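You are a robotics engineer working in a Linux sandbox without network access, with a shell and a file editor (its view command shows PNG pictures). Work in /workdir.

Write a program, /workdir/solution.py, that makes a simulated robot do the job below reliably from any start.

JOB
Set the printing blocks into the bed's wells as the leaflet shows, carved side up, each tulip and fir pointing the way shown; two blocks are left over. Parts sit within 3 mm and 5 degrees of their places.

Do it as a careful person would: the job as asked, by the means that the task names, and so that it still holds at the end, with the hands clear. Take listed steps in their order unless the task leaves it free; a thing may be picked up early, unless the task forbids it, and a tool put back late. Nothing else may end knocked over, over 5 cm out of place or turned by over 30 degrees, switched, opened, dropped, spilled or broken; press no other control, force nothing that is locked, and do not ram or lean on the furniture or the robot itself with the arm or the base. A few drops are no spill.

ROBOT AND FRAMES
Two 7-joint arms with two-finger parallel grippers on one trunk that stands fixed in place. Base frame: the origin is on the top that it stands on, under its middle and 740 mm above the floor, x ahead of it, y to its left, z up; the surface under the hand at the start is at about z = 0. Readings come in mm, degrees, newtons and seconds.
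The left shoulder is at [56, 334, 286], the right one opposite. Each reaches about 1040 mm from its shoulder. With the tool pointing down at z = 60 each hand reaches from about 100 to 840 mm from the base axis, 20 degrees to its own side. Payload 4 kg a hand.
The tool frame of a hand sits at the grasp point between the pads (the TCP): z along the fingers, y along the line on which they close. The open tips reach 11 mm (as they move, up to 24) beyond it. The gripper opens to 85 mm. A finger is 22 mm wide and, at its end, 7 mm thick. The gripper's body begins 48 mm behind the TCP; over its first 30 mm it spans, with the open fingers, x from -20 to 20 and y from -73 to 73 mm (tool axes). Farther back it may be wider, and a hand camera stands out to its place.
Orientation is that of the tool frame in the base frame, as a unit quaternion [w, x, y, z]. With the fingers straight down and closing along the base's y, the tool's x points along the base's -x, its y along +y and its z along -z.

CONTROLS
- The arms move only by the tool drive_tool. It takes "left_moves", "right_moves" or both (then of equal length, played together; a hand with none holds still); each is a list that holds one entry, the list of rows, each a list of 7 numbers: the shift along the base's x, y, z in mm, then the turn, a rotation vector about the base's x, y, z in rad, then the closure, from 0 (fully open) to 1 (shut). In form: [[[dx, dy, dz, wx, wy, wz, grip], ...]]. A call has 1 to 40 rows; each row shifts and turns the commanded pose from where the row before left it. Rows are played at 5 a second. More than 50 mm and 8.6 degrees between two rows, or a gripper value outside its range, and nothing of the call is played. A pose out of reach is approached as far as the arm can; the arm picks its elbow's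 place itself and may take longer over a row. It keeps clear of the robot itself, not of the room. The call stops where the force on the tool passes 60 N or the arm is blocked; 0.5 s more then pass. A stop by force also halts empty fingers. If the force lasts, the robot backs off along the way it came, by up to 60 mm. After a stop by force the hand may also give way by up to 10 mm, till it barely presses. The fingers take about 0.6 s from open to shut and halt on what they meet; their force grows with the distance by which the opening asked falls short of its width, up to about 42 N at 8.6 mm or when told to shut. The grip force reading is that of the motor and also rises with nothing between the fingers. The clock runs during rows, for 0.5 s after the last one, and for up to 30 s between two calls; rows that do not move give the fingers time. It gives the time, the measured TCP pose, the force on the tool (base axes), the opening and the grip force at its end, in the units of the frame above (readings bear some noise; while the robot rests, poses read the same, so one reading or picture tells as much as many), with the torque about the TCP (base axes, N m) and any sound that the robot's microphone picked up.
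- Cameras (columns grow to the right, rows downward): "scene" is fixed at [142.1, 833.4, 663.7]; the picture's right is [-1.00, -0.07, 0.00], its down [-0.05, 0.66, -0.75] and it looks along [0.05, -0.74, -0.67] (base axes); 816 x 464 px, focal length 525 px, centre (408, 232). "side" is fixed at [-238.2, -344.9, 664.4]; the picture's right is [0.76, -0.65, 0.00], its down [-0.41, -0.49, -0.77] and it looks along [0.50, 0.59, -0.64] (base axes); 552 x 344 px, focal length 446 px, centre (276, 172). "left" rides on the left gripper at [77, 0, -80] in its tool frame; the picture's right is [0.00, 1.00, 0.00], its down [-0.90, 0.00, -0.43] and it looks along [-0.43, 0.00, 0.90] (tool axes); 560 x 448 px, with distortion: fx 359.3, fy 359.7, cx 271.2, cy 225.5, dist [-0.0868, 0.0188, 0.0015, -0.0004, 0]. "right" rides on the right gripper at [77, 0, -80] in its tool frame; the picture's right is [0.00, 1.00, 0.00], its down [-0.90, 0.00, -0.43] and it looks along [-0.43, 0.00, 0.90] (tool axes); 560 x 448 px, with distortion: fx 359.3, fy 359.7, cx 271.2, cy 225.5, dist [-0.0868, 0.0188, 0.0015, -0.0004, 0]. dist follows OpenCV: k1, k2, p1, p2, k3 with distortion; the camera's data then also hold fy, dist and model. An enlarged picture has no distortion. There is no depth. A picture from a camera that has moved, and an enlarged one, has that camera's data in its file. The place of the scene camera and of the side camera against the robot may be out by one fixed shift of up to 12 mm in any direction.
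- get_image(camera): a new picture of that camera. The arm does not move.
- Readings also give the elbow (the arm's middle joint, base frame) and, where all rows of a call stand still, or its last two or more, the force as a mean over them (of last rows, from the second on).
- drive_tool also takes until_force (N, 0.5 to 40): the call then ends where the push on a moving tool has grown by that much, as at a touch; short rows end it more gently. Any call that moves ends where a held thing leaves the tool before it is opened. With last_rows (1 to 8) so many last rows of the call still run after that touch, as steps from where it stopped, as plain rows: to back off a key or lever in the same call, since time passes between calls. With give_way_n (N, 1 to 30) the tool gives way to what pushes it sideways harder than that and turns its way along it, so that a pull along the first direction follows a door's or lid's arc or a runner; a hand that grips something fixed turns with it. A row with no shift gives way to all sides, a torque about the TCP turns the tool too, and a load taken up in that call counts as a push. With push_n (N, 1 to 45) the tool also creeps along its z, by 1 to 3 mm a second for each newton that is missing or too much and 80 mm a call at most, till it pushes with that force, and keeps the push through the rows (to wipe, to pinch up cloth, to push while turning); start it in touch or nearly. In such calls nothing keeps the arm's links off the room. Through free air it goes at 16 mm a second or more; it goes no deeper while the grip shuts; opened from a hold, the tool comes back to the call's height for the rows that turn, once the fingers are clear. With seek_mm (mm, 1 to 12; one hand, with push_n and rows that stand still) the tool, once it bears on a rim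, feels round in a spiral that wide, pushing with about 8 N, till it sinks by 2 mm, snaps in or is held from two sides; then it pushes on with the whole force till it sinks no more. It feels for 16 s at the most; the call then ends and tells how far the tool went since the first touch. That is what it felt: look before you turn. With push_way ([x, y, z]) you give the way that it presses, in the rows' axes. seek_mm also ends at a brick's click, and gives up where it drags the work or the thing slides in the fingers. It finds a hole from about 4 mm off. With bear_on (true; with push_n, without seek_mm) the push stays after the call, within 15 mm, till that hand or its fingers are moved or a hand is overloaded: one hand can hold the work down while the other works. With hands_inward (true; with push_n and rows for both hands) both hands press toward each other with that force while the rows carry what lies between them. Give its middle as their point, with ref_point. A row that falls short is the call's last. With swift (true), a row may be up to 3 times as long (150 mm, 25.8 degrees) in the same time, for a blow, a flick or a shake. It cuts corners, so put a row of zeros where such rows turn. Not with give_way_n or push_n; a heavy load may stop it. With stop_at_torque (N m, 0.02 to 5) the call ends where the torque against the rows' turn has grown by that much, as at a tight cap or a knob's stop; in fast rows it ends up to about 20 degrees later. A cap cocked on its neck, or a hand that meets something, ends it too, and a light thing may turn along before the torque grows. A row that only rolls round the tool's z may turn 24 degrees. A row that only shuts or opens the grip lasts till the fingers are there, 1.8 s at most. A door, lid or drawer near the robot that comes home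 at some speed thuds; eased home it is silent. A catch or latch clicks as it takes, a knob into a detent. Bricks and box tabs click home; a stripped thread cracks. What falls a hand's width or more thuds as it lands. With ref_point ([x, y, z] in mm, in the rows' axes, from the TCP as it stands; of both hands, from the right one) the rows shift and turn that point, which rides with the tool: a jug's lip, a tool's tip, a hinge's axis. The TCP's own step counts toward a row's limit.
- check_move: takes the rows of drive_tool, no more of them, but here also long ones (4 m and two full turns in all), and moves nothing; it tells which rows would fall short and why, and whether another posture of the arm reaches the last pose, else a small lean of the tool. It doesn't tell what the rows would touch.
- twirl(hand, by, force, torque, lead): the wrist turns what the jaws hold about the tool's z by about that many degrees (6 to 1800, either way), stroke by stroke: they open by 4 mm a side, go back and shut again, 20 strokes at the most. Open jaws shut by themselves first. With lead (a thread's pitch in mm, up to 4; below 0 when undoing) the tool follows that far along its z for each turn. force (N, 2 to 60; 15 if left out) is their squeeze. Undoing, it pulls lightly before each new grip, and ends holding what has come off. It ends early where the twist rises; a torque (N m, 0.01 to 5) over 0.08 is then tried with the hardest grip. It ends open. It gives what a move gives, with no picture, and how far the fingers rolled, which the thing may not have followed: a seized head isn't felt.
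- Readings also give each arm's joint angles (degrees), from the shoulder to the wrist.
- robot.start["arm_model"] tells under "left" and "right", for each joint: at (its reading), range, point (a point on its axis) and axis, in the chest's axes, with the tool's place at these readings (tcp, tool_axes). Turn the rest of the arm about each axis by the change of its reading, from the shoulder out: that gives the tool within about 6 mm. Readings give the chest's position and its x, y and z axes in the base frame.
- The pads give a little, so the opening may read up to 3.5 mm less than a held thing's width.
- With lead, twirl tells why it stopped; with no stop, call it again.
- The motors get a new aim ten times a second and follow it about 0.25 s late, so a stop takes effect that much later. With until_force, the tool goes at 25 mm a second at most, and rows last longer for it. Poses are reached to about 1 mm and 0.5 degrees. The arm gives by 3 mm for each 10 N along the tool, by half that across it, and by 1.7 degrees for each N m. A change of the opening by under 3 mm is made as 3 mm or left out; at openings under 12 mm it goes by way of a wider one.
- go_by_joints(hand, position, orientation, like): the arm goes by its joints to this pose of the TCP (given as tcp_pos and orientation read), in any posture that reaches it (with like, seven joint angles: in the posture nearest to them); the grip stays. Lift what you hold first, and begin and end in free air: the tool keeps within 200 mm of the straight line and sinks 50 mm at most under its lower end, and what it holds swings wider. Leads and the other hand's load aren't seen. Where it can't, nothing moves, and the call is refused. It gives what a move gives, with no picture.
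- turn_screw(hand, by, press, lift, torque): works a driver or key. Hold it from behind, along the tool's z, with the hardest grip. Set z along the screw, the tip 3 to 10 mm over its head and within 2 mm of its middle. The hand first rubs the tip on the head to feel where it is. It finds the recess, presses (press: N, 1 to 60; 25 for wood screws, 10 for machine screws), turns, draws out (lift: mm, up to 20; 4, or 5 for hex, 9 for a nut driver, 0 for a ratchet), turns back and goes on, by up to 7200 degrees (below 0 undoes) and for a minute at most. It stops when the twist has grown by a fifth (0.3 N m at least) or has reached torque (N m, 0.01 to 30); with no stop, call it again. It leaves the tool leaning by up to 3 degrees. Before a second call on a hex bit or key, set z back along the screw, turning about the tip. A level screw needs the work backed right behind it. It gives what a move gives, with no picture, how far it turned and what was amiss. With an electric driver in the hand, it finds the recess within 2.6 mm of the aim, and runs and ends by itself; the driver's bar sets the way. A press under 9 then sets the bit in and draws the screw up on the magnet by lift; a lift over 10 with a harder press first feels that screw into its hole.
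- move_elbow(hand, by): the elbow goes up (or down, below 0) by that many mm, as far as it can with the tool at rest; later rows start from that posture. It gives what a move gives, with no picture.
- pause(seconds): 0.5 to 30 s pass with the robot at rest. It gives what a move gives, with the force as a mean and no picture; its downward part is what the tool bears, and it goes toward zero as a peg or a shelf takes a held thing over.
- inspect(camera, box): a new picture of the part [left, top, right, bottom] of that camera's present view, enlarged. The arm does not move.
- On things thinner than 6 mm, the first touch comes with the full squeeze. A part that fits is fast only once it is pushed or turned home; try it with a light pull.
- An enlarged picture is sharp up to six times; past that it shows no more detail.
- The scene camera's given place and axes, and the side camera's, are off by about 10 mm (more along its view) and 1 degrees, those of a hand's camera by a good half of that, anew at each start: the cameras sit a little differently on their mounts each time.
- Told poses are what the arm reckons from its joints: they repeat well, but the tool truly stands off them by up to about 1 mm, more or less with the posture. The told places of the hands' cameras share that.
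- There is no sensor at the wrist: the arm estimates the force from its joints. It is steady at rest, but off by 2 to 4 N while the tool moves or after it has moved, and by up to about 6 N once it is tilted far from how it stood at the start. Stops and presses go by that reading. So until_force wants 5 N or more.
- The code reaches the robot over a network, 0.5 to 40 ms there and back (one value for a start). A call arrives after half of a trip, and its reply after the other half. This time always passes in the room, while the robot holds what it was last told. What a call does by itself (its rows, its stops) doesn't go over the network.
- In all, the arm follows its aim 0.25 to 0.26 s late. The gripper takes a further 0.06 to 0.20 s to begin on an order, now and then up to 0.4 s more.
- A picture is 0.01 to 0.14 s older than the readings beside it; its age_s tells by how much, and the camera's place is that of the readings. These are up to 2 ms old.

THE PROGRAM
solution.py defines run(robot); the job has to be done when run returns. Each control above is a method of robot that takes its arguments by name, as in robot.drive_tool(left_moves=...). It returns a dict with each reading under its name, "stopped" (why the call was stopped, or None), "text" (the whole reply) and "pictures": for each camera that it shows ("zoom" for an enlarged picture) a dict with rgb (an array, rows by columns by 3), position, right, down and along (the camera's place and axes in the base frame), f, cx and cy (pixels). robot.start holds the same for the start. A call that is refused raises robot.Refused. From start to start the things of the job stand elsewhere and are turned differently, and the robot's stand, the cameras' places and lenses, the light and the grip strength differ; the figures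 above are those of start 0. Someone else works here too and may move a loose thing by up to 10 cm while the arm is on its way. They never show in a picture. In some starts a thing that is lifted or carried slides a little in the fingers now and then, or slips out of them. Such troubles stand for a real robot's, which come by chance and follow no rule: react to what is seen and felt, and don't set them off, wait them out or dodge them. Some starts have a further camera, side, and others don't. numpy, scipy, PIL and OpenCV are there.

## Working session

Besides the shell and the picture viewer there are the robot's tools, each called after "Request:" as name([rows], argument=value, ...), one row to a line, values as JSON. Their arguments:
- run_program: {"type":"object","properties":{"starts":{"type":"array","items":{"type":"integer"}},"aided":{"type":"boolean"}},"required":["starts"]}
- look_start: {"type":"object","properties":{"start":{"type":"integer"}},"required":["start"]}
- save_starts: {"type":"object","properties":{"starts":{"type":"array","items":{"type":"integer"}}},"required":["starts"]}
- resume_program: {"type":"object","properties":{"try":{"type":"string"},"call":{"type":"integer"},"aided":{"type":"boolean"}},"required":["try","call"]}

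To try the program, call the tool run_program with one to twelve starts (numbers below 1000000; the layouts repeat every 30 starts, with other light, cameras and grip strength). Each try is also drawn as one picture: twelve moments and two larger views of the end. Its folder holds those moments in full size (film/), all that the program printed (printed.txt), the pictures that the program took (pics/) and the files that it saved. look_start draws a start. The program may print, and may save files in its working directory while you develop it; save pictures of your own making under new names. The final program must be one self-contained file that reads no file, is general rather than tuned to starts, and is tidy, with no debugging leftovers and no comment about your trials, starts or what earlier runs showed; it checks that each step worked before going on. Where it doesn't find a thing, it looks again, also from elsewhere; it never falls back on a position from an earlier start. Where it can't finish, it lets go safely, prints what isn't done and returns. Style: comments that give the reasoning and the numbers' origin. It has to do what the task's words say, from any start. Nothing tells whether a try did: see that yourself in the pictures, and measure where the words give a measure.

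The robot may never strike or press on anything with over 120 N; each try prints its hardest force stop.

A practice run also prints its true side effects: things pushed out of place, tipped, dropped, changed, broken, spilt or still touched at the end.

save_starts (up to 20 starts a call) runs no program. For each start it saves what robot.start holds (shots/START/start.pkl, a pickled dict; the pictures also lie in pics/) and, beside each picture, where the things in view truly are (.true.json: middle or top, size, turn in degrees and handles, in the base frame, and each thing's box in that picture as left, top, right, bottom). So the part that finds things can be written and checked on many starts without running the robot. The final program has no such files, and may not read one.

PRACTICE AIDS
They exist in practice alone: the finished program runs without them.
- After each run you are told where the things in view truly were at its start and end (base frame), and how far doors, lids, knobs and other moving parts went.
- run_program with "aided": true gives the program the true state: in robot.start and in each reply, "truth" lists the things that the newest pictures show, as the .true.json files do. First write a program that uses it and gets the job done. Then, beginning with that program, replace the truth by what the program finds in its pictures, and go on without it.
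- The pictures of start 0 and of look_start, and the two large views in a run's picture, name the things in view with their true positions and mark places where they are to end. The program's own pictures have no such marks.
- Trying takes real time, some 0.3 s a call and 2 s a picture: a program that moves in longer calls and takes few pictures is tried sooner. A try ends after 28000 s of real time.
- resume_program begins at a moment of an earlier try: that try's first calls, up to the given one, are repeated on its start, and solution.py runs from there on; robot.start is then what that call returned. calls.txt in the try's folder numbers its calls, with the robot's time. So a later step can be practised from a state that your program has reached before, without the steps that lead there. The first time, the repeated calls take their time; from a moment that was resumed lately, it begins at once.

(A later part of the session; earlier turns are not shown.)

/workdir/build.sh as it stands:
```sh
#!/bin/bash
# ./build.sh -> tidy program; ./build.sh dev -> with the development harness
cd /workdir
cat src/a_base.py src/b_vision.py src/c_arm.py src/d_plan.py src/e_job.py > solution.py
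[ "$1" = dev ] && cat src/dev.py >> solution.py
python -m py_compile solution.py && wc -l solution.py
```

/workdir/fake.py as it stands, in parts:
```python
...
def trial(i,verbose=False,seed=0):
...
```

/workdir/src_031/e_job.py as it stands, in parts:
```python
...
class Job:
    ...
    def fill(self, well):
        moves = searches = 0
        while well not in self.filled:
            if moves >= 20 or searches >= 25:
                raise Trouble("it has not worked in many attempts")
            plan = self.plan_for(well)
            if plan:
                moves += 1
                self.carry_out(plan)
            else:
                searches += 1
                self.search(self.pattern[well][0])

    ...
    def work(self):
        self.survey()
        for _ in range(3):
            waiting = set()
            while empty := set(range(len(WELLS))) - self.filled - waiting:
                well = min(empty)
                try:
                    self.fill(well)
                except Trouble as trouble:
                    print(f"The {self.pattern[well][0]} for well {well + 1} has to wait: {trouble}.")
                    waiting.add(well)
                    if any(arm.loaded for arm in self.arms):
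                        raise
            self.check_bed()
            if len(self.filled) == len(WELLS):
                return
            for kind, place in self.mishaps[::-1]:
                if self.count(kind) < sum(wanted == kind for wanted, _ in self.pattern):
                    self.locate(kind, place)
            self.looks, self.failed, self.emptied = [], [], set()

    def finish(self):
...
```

Request:
run_program(starts=[1018], aided=true)

```text
start 1018: the program ran to its end; ended at 402 s after 320 calls; force stops 0; side effects: none; picture: runs/032_start1018/film.png
truly, at the start (base frame, mm): tulip block middle [226.0, -609.0, 13.0], turned 135.0 degrees; rosette block middle [482.0, -294.0, 13.0], turned 83.0 degrees; tulip block middle [204.0, -37.0, 13.0], turned 108.0 degrees; fir block middle [274.0, -518.0, 13.0], turned -30.0 degrees; fir block middle [509.0, -371.0, 13.0], turned 144.0 degrees; rosette block middle [426.0, -331.0, 13.0], turned 55.0 degrees; rosette block middle [13.0, -254.0, 13.0], turned 99.0 degrees; tulip block middle [377.0, -509.0, 13.0], turned -37.0 degrees; tulip block middle [-68.0, -171.0, 13.0], turned 80.0 degrees; fir block middle [346.0, -437.0, 13.0], turned 23.0 degrees; rosette block middle [157.0, 58.0, 13.0], turned 150.0 degrees; fir block middle [27.0, -130.0, 13.0], turned 56.0 degrees; leaflet middle [470.0, -32.0, 133.0], turned -38.0 degrees
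truly, at the end (base frame, mm): tulip block middle [281.0, -254.0, 25.0], turned -135.0 degrees; rosette block middle [320.0, -214.0, 25.0], turned 135.0 degrees; tulip block middle [242.0, -135.0, 25.0], turned -45.0 degrees; fir block middle [261.0, -353.0, 25.0], turned -45.0 degrees; fir block middle [222.0, -234.0, 25.0], turned -135.0 degrees; rosette block middle [182.0, -274.0, 25.0], turned 45.0 degrees; rosette block middle [301.0, -313.0, 25.0], turned 135.0 degrees; tulip block middle [241.0, -293.0, 25.0], turned 45.0 degrees; tulip block middle [162.0, -214.0, 25.0], turned 135.0 degrees; fir block middle [340.0, -274.0, 25.0], turned 135.0 degrees; rosette block middle [201.0, -174.0, 25.0], turned 135.0 degrees; fir block middle [261.0, -194.0, 25.0], turned 45.0 degrees; lozenge block middle [118.0, -122.0, 13.0], turned 140.0 degrees; linen cop middle [163.0, 403.0, 75.0], turned 85.0 degrees; lozenge block middle [67.0, -71.0, 13.0], turned 136.0 degrees; leaflet middle [470.0, -32.0, 133.0], turned -38.0 degrees
Looking for the tulip block, as it slipped out of the fingers.
Trying another way, as the left arm found no way.
Trying another way, as the left arm found no way.
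Trying another way, as the left arm found no way.
All twelve blocks sit in their wells.
sim 402 s, real 701 s, calls 320, pics 54
```

```bash
cd /workdir && grep -n -B14 -A3 "PRINT Trying" runs/032_start1018/dev.txt | grep -v "sits_at\|fit_bed\|identify" | cut -c1-250 | head -80; cat runs/031_start1018/calls.txt | awk '{print $1,$2,$4}' | awk '{k=$3; if(k==p){c++}else{if(p=="check_move"&&c>=3)print l,c; c=1;l=$0}; p=k}'
```

```text
309- 311.5 push_home True at [ 0.   0.  -0.5]
310- 312.8   #219 drive right 1  [ 341.2 -275.2   45.1] q [ -3  30 -18 135  29  18  94] F [ 2 -1 -2] w 46.8  
311- 314.2   #220 drive right 4  [ 341.6 -275.8  113.3] q [-15  20 -31 131  18  34 104] F [ 0  0 -1] w 46.8  
312- 314.2   #221 pic44 right
315- 314.2 notice  | known 4 hints []
316- 314.2 plan_for well 10 rosette cost 63 left from (11.4 -253.4 -0.0 y8.7 t0.0) to (299.2 -314.3 12.0 y44.7 t0.0) st [-99. 452.  36.  18. -25.  -0.] open 56
317- 314.2   #222 CHECK (row 14: the arm would meet the other arm; short by 28.0 mm and 0.0 degrees; no clear posture reaches the last pose from here; it does with the tool turned by [2.0, -13.0, 6.0] degrees about the base 
318- 314.2   #223 CHECK (row 14: the arm would meet the other arm; short by 28.0 mm and 0.0 degrees; no clear posture reaches the last pose from here; it does with the tool turned by [2.0, -13.0, 6.0] degrees about the base 
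319- 314.2   #224 CHECK (row 15: the arm would meet the other arm; short by 27.0 mm and 0.0 degrees; no clear posture reaches the last pose from here; it does with the tool turned by [2.0, -13.0, 6.0] degrees about the base 
320- 314.2   #225 CHECK (row 15: the arm would meet the other arm; short by 24.0 mm and 0.0 degrees; no clear posture reaches the last pose from here; it does with the tool turned by [2.0, -13.0, 6.0] degrees about the base 
321- 314.2 travel TROUBLE the left arm found no way
322- 314.2 take TROUBLE the left arm found no way
323: 314.2 PRINT Trying another way, as the left arm found no way.
324- 314.2 plan_for well 10 rosette cost 93 left from (11.4 -253.4 -0.0 y8.7 t0.0) to (299.2 -314.3 12.0 y-45.3 t0.0) st [-101.  605.   35.  -70.   12.    0.] open 56
325- 314.2   #226 CHECK (row 18: the arm would meet the other arm; short by 17.0 mm and 5.0 degrees; no clear posture reaches the last pose from here; it does with the tool turned by [-15.0, -2.0, -3.0] degrees about the bas
326- 314.2   #227 CHECK (row 18: the arm would meet the other arm; short by 8.0 mm and 2.0 degrees; no clear posture reaches the last pose from here; it does with the tool turned by [-15.0, -2.0, -3.0] degrees about the base
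327- 314.2   #228 CHECK (row 20: the arm would meet the robot's body; short by 5.0 mm and 0.0 degrees; no clear posture reaches the last pose from here; it does with the tool turned by [-15.0, -2.0, -3.0] degrees about the b
328- 314.2   #229 CHECK (row 18: the arm would meet the other arm; short by 12.0 mm and 3.0 degrees; no clear posture reaches the last pose from here; it does with the tool turned by [-15.0, -2.0, -3.0] degrees about the bas
329- 314.2 travel TROUBLE the left arm found no way
330- 314.2 take TROUBLE the left arm found no way
331: 314.2 PRINT Trying another way, as the left arm found no way.
332- 314.2 plan_for well 10 rosette cost 112 left from (11.4 -253.4 -0.0 y8.7 t0.0) to (299.2 -314.3 12.0 y44.7 t0.0) st [ -97.  520.   35. -165.   12.    0.] open 56
333- 324.7   #231 drive left 31  [   8.7 -235.3  104.5] q [ 78  44 -32  90  37  44 136] F [1 0 0] w 55.9  
334- 324.7   #232 pic45 left
--
372- 334.2   #263 CHECK (row 17: the arm would meet the other arm; short by 20.0 mm and 1.0 degrees; another posture of the arm reaches the last pose)
373- 334.2   #264 CHECK (row 16: the arm would meet the other arm; short by 31.0 mm and 3.0 degrees; another posture of the arm reaches the last pose)
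374- 334.2 travel TROUBLE the right arm found no way
375- 334.2   #265 CHECK (row 13: the arm would meet the other arm; short by 42.0 mm and 7.0 degrees; another posture of the arm reaches the last pose)
376- 334.2   #266 CHECK (row 13: the arm would meet the other arm; short by 42.0 mm and 7.0 degrees; another posture of the arm reaches the last pose)
377- 334.2   #267 CHECK (row 16: the arm would meet the other arm; short by 10.0 mm and 1.0 degrees; another posture of the arm reaches the last pose)
378- 334.2   #268 CHECK (row 15: the arm would meet the other arm; short by 21.0 mm and 4.0 degrees; another posture of the arm reaches the last pose)
379- 334.2 travel TROUBLE the right arm found no way
380- 334.2   #269 CHECK (row 19: the arm would meet the other arm; short by 31.0 mm and 6.0 degrees; another posture of the arm reaches the last pose)
381- 334.2   #270 CHECK (row 19: the arm would meet the other arm; short by 31.0 mm and 6.0 degrees; another posture of the arm reaches the last pose)
382- 334.2   #271 CHECK (row 20: the arm would meet the other arm; short by 20.0 mm and 4.0 degrees; another posture of the arm reaches the last pose)
383- 334.2   #272 CHECK (row 23: the arm would meet the other arm; short by 22.0 mm and 3.0 degrees; another posture of the arm reaches the last pose)
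384- 334.2 travel TROUBLE the right arm found no way
385- 334.2 travel TROUBLE the left arm found no way
386: 334.2 PRINT Trying another way, as the left arm found no way.
387- 340.4   #274 drive left 7  [  57.1 -176.7   91.1] q [ 97  36   1 101  14  36 118] F [ 1 -1 -1] w 37.9  
388- 341.5   #275 drive left 3  [  57.5 -177.9   69.2] q [ 97  39   2 101  15  33 117] F [0 1 0] w 37.9  
389- 343.9   #276 drive left 3 {'until_force': 8} [  57.5 -177.7   34.9] q [ 98  43   3 102  14  28 117] F [1 1 0] w 37.9 STOP row 3 (left hand): the force on the tool changed by as much as was as 
223 325.0 check_move 7
231 348.2 check_move 14
```

```bash
cd /workdir && ./build.sh && cp solution.py core.py && cat > t45.py <<'EOF'
import sys, fake
for a in sys.argv[1:]:
    i,seed=map(int,a.split(':')); fake.trial(i,False,seed)
EOF
(timeout 500 python t45.py 1018:0 1018:1 1018:2 1018:3 1048:0 1078:0 > f1.txt 2>&1 & timeout 500 python t45.py 28:1 28:2 28:3 1018:4 1018:5 1048:1 > f2.txt 2>&1; wait; cat f1.txt f2.txt | cut -c1-150)
```

```text
1969 solution.py
1018 OK  sim 249 cpu 24 calls 136 checks 45 noway 0 {'leaf': 30, 'room': 17, 'arms': 69, 'swivel': 45} [] [] 0
1018 OK  sim 251 cpu 23 calls 136 checks 47 noway 0 {'leaf': 26, 'room': 17, 'arms': 46, 'swivel': 45} [] [] 0
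1018 OK  sim 221 cpu 13 calls 115 checks 41 noway 0 {'leaf': 30, 'room': 17, 'arms': 29, 'swivel': 36} [] [] 0
1018 OK  sim 248 cpu 23 calls 135 checks 47 noway 1 {'leaf': 30, 'room': 17, 'arms': 40, 'swivel': 34} [] ['Trying another way, as the left arm found 
1048 OK  sim 242 cpu 19 calls 134 checks 47 noway 1 {'leaf': 37, 'room': 27, 'arms': 37, 'swivel': 32} [] ['Trying another way, as the left arm found 
1078 OK  sim 242 cpu 21 calls 134 checks 46 noway 1 {'leaf': 37, 'room': 40, 'arms': 33, 'swivel': 39} [] ['Trying another way, as the left arm found 
28 OK  sim 245 cpu 20 calls 126 checks 44 noway 0 {'leaf': 37, 'room': 8, 'arms': 43, 'swivel': 47} [] [] 0
28 OK  sim 236 cpu 24 calls 134 checks 45 noway 0 {'leaf': 37, 'room': 8, 'arms': 75, 'swivel': 40} [] [] 0
28 OK  sim 236 cpu 20 calls 133 checks 44 noway 0 {'leaf': 37, 'room': 8, 'arms': 26, 'swivel': 38} [] [] 0
1018 OK  sim 251 cpu 19 calls 137 checks 46 noway 0 {'leaf': 30, 'room': 17, 'arms': 38, 'swivel': 45} [] [] 0
1018 OK  sim 224 cpu 11 calls 115 checks 41 noway 0 {'leaf': 30, 'room': 17, 'arms': 31, 'swivel': 35} [] [] 0
1048 OK  sim 241 cpu 17 calls 126 checks 43 noway 0 {'leaf': 32, 'room': 27, 'arms': 31, 'swivel': 40} [] [] 0
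```

```bash
cd /workdir && sed -n 333,410p runs/032_start1018/dev.txt | grep -v "sits_at\|fit_bed\|identify" | cut -c1-170; sed -n 212,262p runs/031_start1018/calls.txt | tr '\n' ';'; ls runs/031_start1018/film
```

```text
 324.7   #231 drive left 31  [   8.7 -235.3  104.5] q [ 78  44 -32  90  37  44 136] F [1 0 0] w 55.9  
 324.7   #232 pic45 left
 324.7 notice r(13.4 -255.8 0.0 y9.0 t0.0) | known 4 hints []
 328.4   #233 drive left 4 {'until_force': 12} [  12.9 -253.3   35.1] q [ 80  51 -28  89  42  38 132] F [0 0 1] w 55.6  
 329.5   #234 drive left 1  [  13.1 -252.1   34.6] q [ 81  51 -27  89  41  38 133] F [0 0 0] w 37.9  
 330.8   #235 drive left 4  [  13.4 -252.6   82.9] q [ 79  47 -30  88  38  44 136] F [1 1 0] w 37.9  
 330.8   #236 CHECK (row 13: the arm would meet the other arm; short by 33.0 mm and 5.0 degrees; another posture of the arm reaches the last pose)
 330.8   #237 CHECK (row 13: the arm would meet the other arm; short by 33.0 mm and 5.0 degrees; another posture of the arm reaches the last pose)
 330.8   #238 CHECK (row 19: the arm would meet the other arm; short by 41.0 mm and 3.0 degrees; another posture of the arm reaches the last pose)
 330.8   #239 CHECK (row 16: the arm would meet the other arm; short by 40.0 mm and 4.0 degrees; another posture of the arm reaches the last pose)
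 330.8 travel TROUBLE the right arm found no way
 330.8   #240 CHECK (row 12: the arm would meet the other arm; short by 9.0 mm and 1.0 degrees; another posture of the arm reaches the last pose)
 330.8   #241 CHECK (row 12: the arm would meet the other arm; short by 9.0 mm and 1.0 degrees; another posture of the arm reaches the last pose)
 330.8   #242 CHECK (row 15: the arm would meet the other arm; short by 20.0 mm and 2.0 degrees; another posture of the arm reaches the last pose)
 330.8   #243 CHECK (row 14: the arm would meet the other arm; short by 32.0 mm and 4.0 degrees; another posture of the arm reaches the last pose)
 330.8 travel TROUBLE the right arm found no way
 330.8   #244 CHECK (row 13: the arm would meet the other arm; short by 32.0 mm and 5.0 degrees; another posture of the arm reaches the last pose)
 330.8   #245 CHECK (row 13: the arm would meet the other arm; short by 32.0 mm and 5.0 degrees; another posture of the arm reaches the last pose)
 330.8   #246 CHECK (row 13: the arm would meet the other arm; short by 20.0 mm and 3.0 degrees; another posture of the arm reaches the last pose)
 330.8   #247 CHECK (row 14: the arm would meet the other arm; short by 24.0 mm and 5.0 degrees; another posture of the arm reaches the last pose)
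 330.8 travel TROUBLE the right arm found no way
 334.2   #248 move_ left 0  [  13.  -252.6   82.8] q [ 88  44 -13  88  20  39 150] F [0 1 0] w 37.9  
 334.2   #249 CHECK (row 16: the arm would meet the other arm; short by 9.0 mm and 1.0 degrees; another posture of the arm reaches the last pose)
 334.2   #250 CHECK (row 16: the arm would meet the other arm; short by 9.0 mm and 1.0 degrees; another posture of the arm reaches the last pose)
 334.2   #251 CHECK (row 22: the arm would meet the other arm; short by 21.0 mm and 1.0 degrees; another posture of the arm reaches the last pose)
 334.2   #252 CHECK (row 22: the arm would meet the other arm; short by 22.0 mm and 1.0 degrees; another posture of the arm reaches the last pose)
 334.2 travel TROUBLE the right arm found no way
 334.2   #253 CHECK (row 17: the arm would meet the other arm; short by 44.0 mm and 7.0 degrees; another posture of the arm reaches the last pose)
 334.2   #254 CHECK (row 17: the arm would meet the other arm; short by 44.0 mm and 7.0 degrees; another posture of the arm reaches the last pose)
 334.2   #255 CHECK (row 20: the arm would meet the other arm; short by 22.0 mm and 3.0 degrees; another posture of the arm reaches the last pose)
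 334.2   #256 CHECK (row 18: the arm would meet the other arm; short by 21.0 mm and 3.0 degrees; another posture of the arm reaches the last pose)
 334.2 travel TROUBLE the right arm found no way
 334.2   #257 CHECK (row 17: the arm would meet the other arm; short by 32.0 mm and 6.0 degrees; another posture of the arm reaches the last pose)
 334.2   #258 CHECK (row 17: the arm would meet the other arm; short by 32.0 mm and 6.0 degrees; another posture of the arm reaches the last pose)
 334.2   #259 CHECK (row 21: the arm would meet the other arm; short by 43.0 mm and 5.0 degrees; another posture of the arm reaches the last pose)
 334.2   #260 CHECK (row 22: the arm would meet the other arm; short by 44.0 mm and 5.0 degrees; another posture of the arm reaches the last pose)
 334.2 travel TROUBLE the right arm found no way
 334.2   #261 CHECK (row 12: the arm would meet the other arm; short by 8.0 mm and 1.0 degrees; another posture of the arm reaches the last pose)
 334.2   #262 CHECK (row 12: the arm would meet the other arm; short by 8.0 mm and 1.0 degrees; another posture of the arm reaches the last pose)
 334.2   #263 CHECK (row 17: the arm would meet the other arm; short by 20.0 mm and 1.0 degrees; another posture of the arm reaches the last pose)
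 334.2   #264 CHECK (row 16: the arm would meet the other arm; short by 31.0 mm and 3.0 degrees; another posture of the arm reaches the last pose)
 334.2 travel TROUBLE the right arm found no way
 334.2   #265 CHECK (row 13: the arm would meet the other arm; short by 42.0 mm and 7.0 degrees; another posture of the arm reaches the last pose)
 334.2   #266 CHECK (row 13: the arm would meet the other arm; short by 42.0 mm and 7.0 degrees; another posture of the arm reaches the last pose)
 334.2   #267 CHECK (row 16: the arm would meet the other arm; short by 10.0 mm and 1.0 degrees; another posture of the arm reaches the last pose)
 334.2   #268 CHECK (row 15: the arm would meet the other arm; short by 21.0 mm and 4.0 degrees; another posture of the arm reaches the last pose)
 334.2 travel TROUBLE the right arm found no way
 334.2   #269 CHECK (row 19: the arm would meet the other arm; short by 31.0 mm and 6.0 degrees; another posture of the arm reaches the last pose)
 334.2   #270 CHECK (row 19: the arm would meet the other arm; short by 31.0 mm and 6.0 degrees; another posture of the arm reaches the last pose)
 334.2   #271 CHECK (row 20: the arm would meet the other arm; short by 20.0 mm and 4.0 degrees; another posture of the arm reaches the last pose)
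 334.2   #272 CHECK (row 23: the arm would meet the other arm; short by 22.0 mm and 3.0 degrees; another posture of the arm reaches the last pose)
 334.2 travel TROUBLE the right arm found no way
 334.2 travel TROUBLE the left arm found no way
 334.2 PRINT Trying another way, as the left arm found no way.
 340.4   #274 drive left 7  [  57.1 -176.7   91.1] q [ 97  36   1 101  14  36 118] F [ 1 -1 -1] w 37.9  
 341.5   #275 drive left 3  [  57.5 -177.9   69.2] q [ 97  39   2 101  15  33 117] F [0 1 0] w 37.9  
 343.9   #276 drive left 3 {'until_force': 8} [  57.5 -177.7   34.9] q [ 98  43   3 102  14  28 117] F [1 1 0] w 37.9 STOP row 3 (left hand): the force on the tool change
 345.0   #277 drive left 1  [  57.5 -177.7   34.8] q [ 98  43   3 102  14  28 117] F [1 1 0] w 55.6  
 346.3   #278 drive left 4  [  47.5 -167.1  103.3] q [ 98  34   1 102  14  37 117] F [1 1 0] w 55.9  
 346.3   #279 pic46 left
 346.3 notice r(58.8 -179.9 0.0 y44.9 t0.0) l(67.7 -70.8 0.0 y45.0 t0.0) l(119.4 -122.9 0.0 y50.0 t0.0) | known 4 hints []
 346.3 plan_for well 10 rosette cost 13 left from (58.8 -179.9 0.0 y44.9 t0.0) to (299.2 -314.3 12.0 y44.7 t0.0) st [ -96.  464.   35. -129.   12.   -0.] open 56
 347.7   #281 drive left 3  [  46.  -167.6  102.8] q [ 98  34   1 102  14  37 117] F [0 1 0] w 55.6  
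 347.7   #282 pic47 left
 347.7 notice r(58.9 -179.7 0.0 y44.9 t0.0) l(67.9 -70.7 0.0 y45.0 t0.0) l(119.4 -122.6 0.0 y50.0 t0.0) | known 4 hints []
 351.3   #283 drive left 4 {'until_force': 12} [  57. -177.   36.] q [ 97  42   2 103  17  28 114] F [0 1 1] w 55.6  
 352.9   #284 drive left 1  [  56.9 -176.9   36. ] q [ 98  42   2 103  18  28 114] F [0 1 1] w 37.9  
 354.2   #285 drive left 4  [  56.8 -177.2   91.7] q [ 97  36   1 101  15  36 118] F [1 1 0] w 37.9  
 360.8   #287 drive right 28  [-280.5 -773.   133. ] q [-143   57    0   58  -28   87  131] F [ 1 -1  0] w 46.8  
 360.8   #288 CHECK (row 4: the arm would meet the robot's body; short by 30.0 mm and 0.0 degrees; another posture of the arm reaches the last pose)
 360.8   #289 CHECK (row 4: the arm would meet the robot's body; short by 30.0 mm and 0.0 degrees; another posture of the arm reaches the last pose)
 363.4   #291 drive left 9  [ 297.  -311.9   91.8] q [ 70  55  -5  61  12  54 146] F [1 1 1] w 37.9  
 363.4   #292 pic48 left
 363.4 measure_held change [-0.7  0.2  0.8  0.  -0.1 -0.1] share 0.94
 365.4   #293 drive left 3 {'until_force': 20} [ 296.2 -310.7   62. ] q [ 70  56  -5  64  13  50 146] F [0 0 0] w 37.9  
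 366.5   #294 drive left 3 {'until_force': 20} [ 297.1 -310.6   55.7] q [ 70  57  -6  63  13  50 146] F [-1  2  4] w 37.9  
 368.7   #295 drive left 3 {'push_n': 8, 'seek_mm': 3} [ 298.3 -311.1   47.9] q [ 70  57  -5  65  14  47 145] F [1 0 1] w 37.9 STOP row 3 (left hand): it sank and bears a
212 310.9 s check_move;213 314.9 s drive_tool;214 314.9 s get_image;215 317.6 s drive_tool;216 318.8 s drive_tool;217 319.9 s drive_tool;218 321.4 s drive_tool;219 322.7 s drive_tool;220 322.8 s get_image;221 323.7 s check_move;222 324.8 s move_elbow;223 325.0 s check_move;224 332.8 s check_move;225 335.3 s check_move;226 338.1 s check_move;227 342.9 s check_move;228 343.2 s check_move;229 344.1 s check_move;230 348.1 s drive_tool;231 348.2 s check_move;232 353.6 s check_move;233 354.3 s check_move;234 355.0 s check_move;235 355.2 s check_move;236 357.5 s check_move;237 357.9 s check_move;238 358.1 s check_move;239 358.6 s check_move;240 361.5 s check_move;241 362.0 s check_move;242 362.7 s check_move;243 363.5 s check_move;244 367.3 s check_move;245 375.4 s drive_tool;246 381.5 s drive_tool;247 381.5 s get_image;248 385.1 s drive_tool;249 386.7 s drive_tool;250 388.0 s drive_tool;251 388.2 s check_move;252 391.2 s drive_tool;253 391.2 s get_image;254 393.0 s drive_tool;255 394.1 s drive_tool;256 395.3 s drive_tool;257 396.6 s drive_tool;258 397.9 s drive_tool;259 397.9 s get_image;260 398.5 s check_move;261 401.8 s drive_tool;262 401.8 s get_image;00_0s.png
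01_33s.png
02_50s.png
03_74s.png
04_98s.png
05_117s.png
06_153s.png
07_186s.png
08_236s.png
09_296s.png
10_354s.png
11_425s.png
```

View /workdir/runs/031_start1018/film.png

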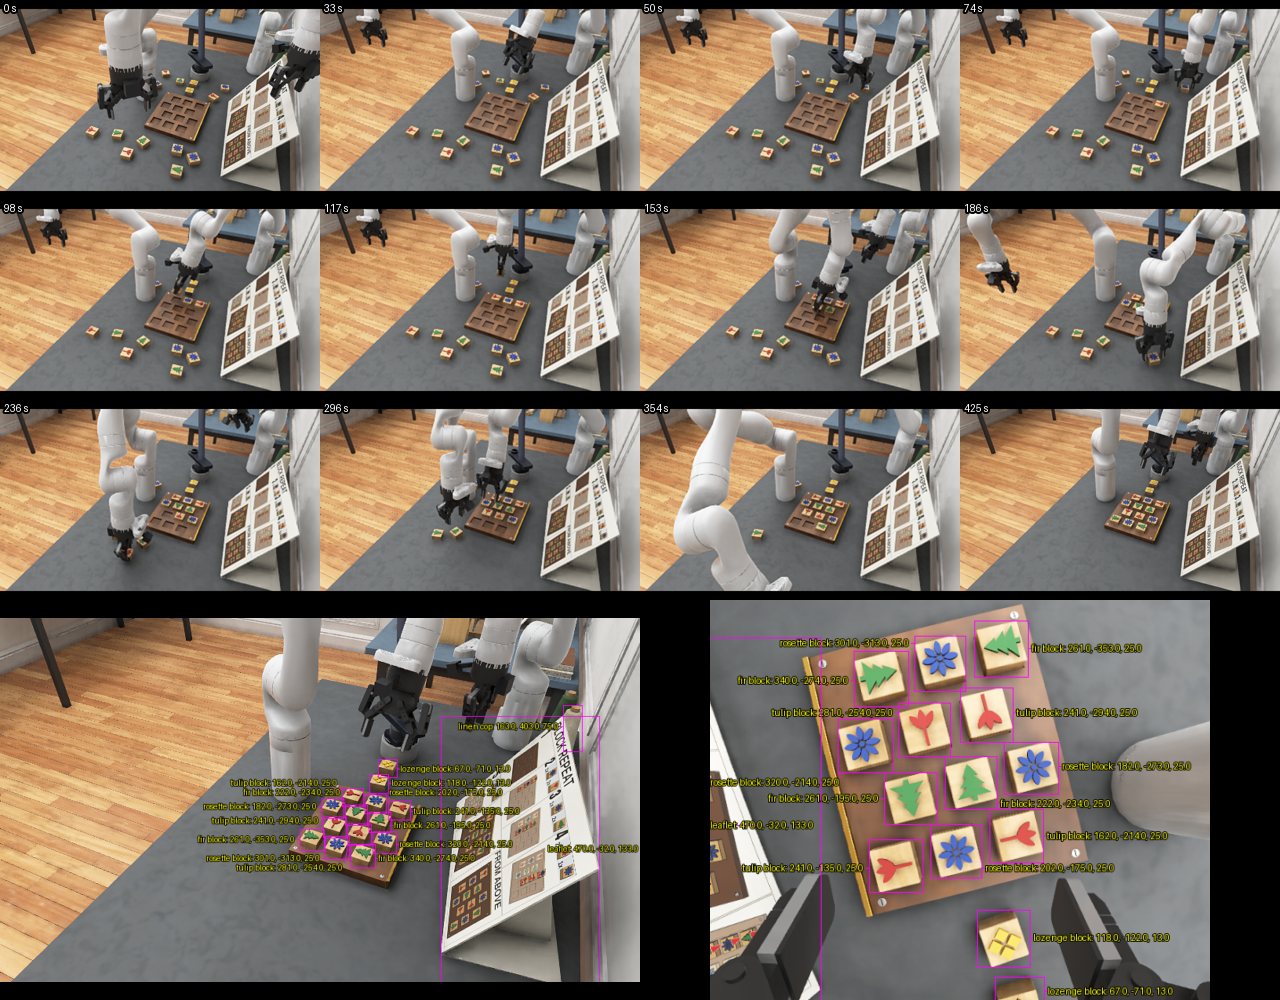

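```bash
cd /workdir && python - <<'EOF'
p='src/e_job.py'
s=open(p).read()
s=s.replace('''            if moves >= 20 or searches >= 25:
''','''            # Hard by an arm's base the robot may refuse a dozen grasps, which costs only the asking.
            if moves >= 40 or searches >= 25:
''')
s=s.replace("            self.looks, self.failed, self.emptied = [], [], set()\n","            self.looks, self.emptied = [], set()\n")
open(p,'w').write(s)
EOF
./build.sh && python lint.py && diff solution.py solution_031.py; cp solution.py solution_033.py; cp -r src src_033; grep -c harness solution.py
```

```text
1970 solution.py
used once: []
[] []
1906,1907c1906
<             # Hard by an arm's base the robot may refuse a dozen grasps, which costs only the asking.
<             if moves >= 40 or searches >= 25:
---
>             if moves >= 20 or searches >= 25:
1947c1946
<             self.looks, self.emptied = [], set()
---
>             self.looks, self.failed, self.emptied = [], [], set()
0
```

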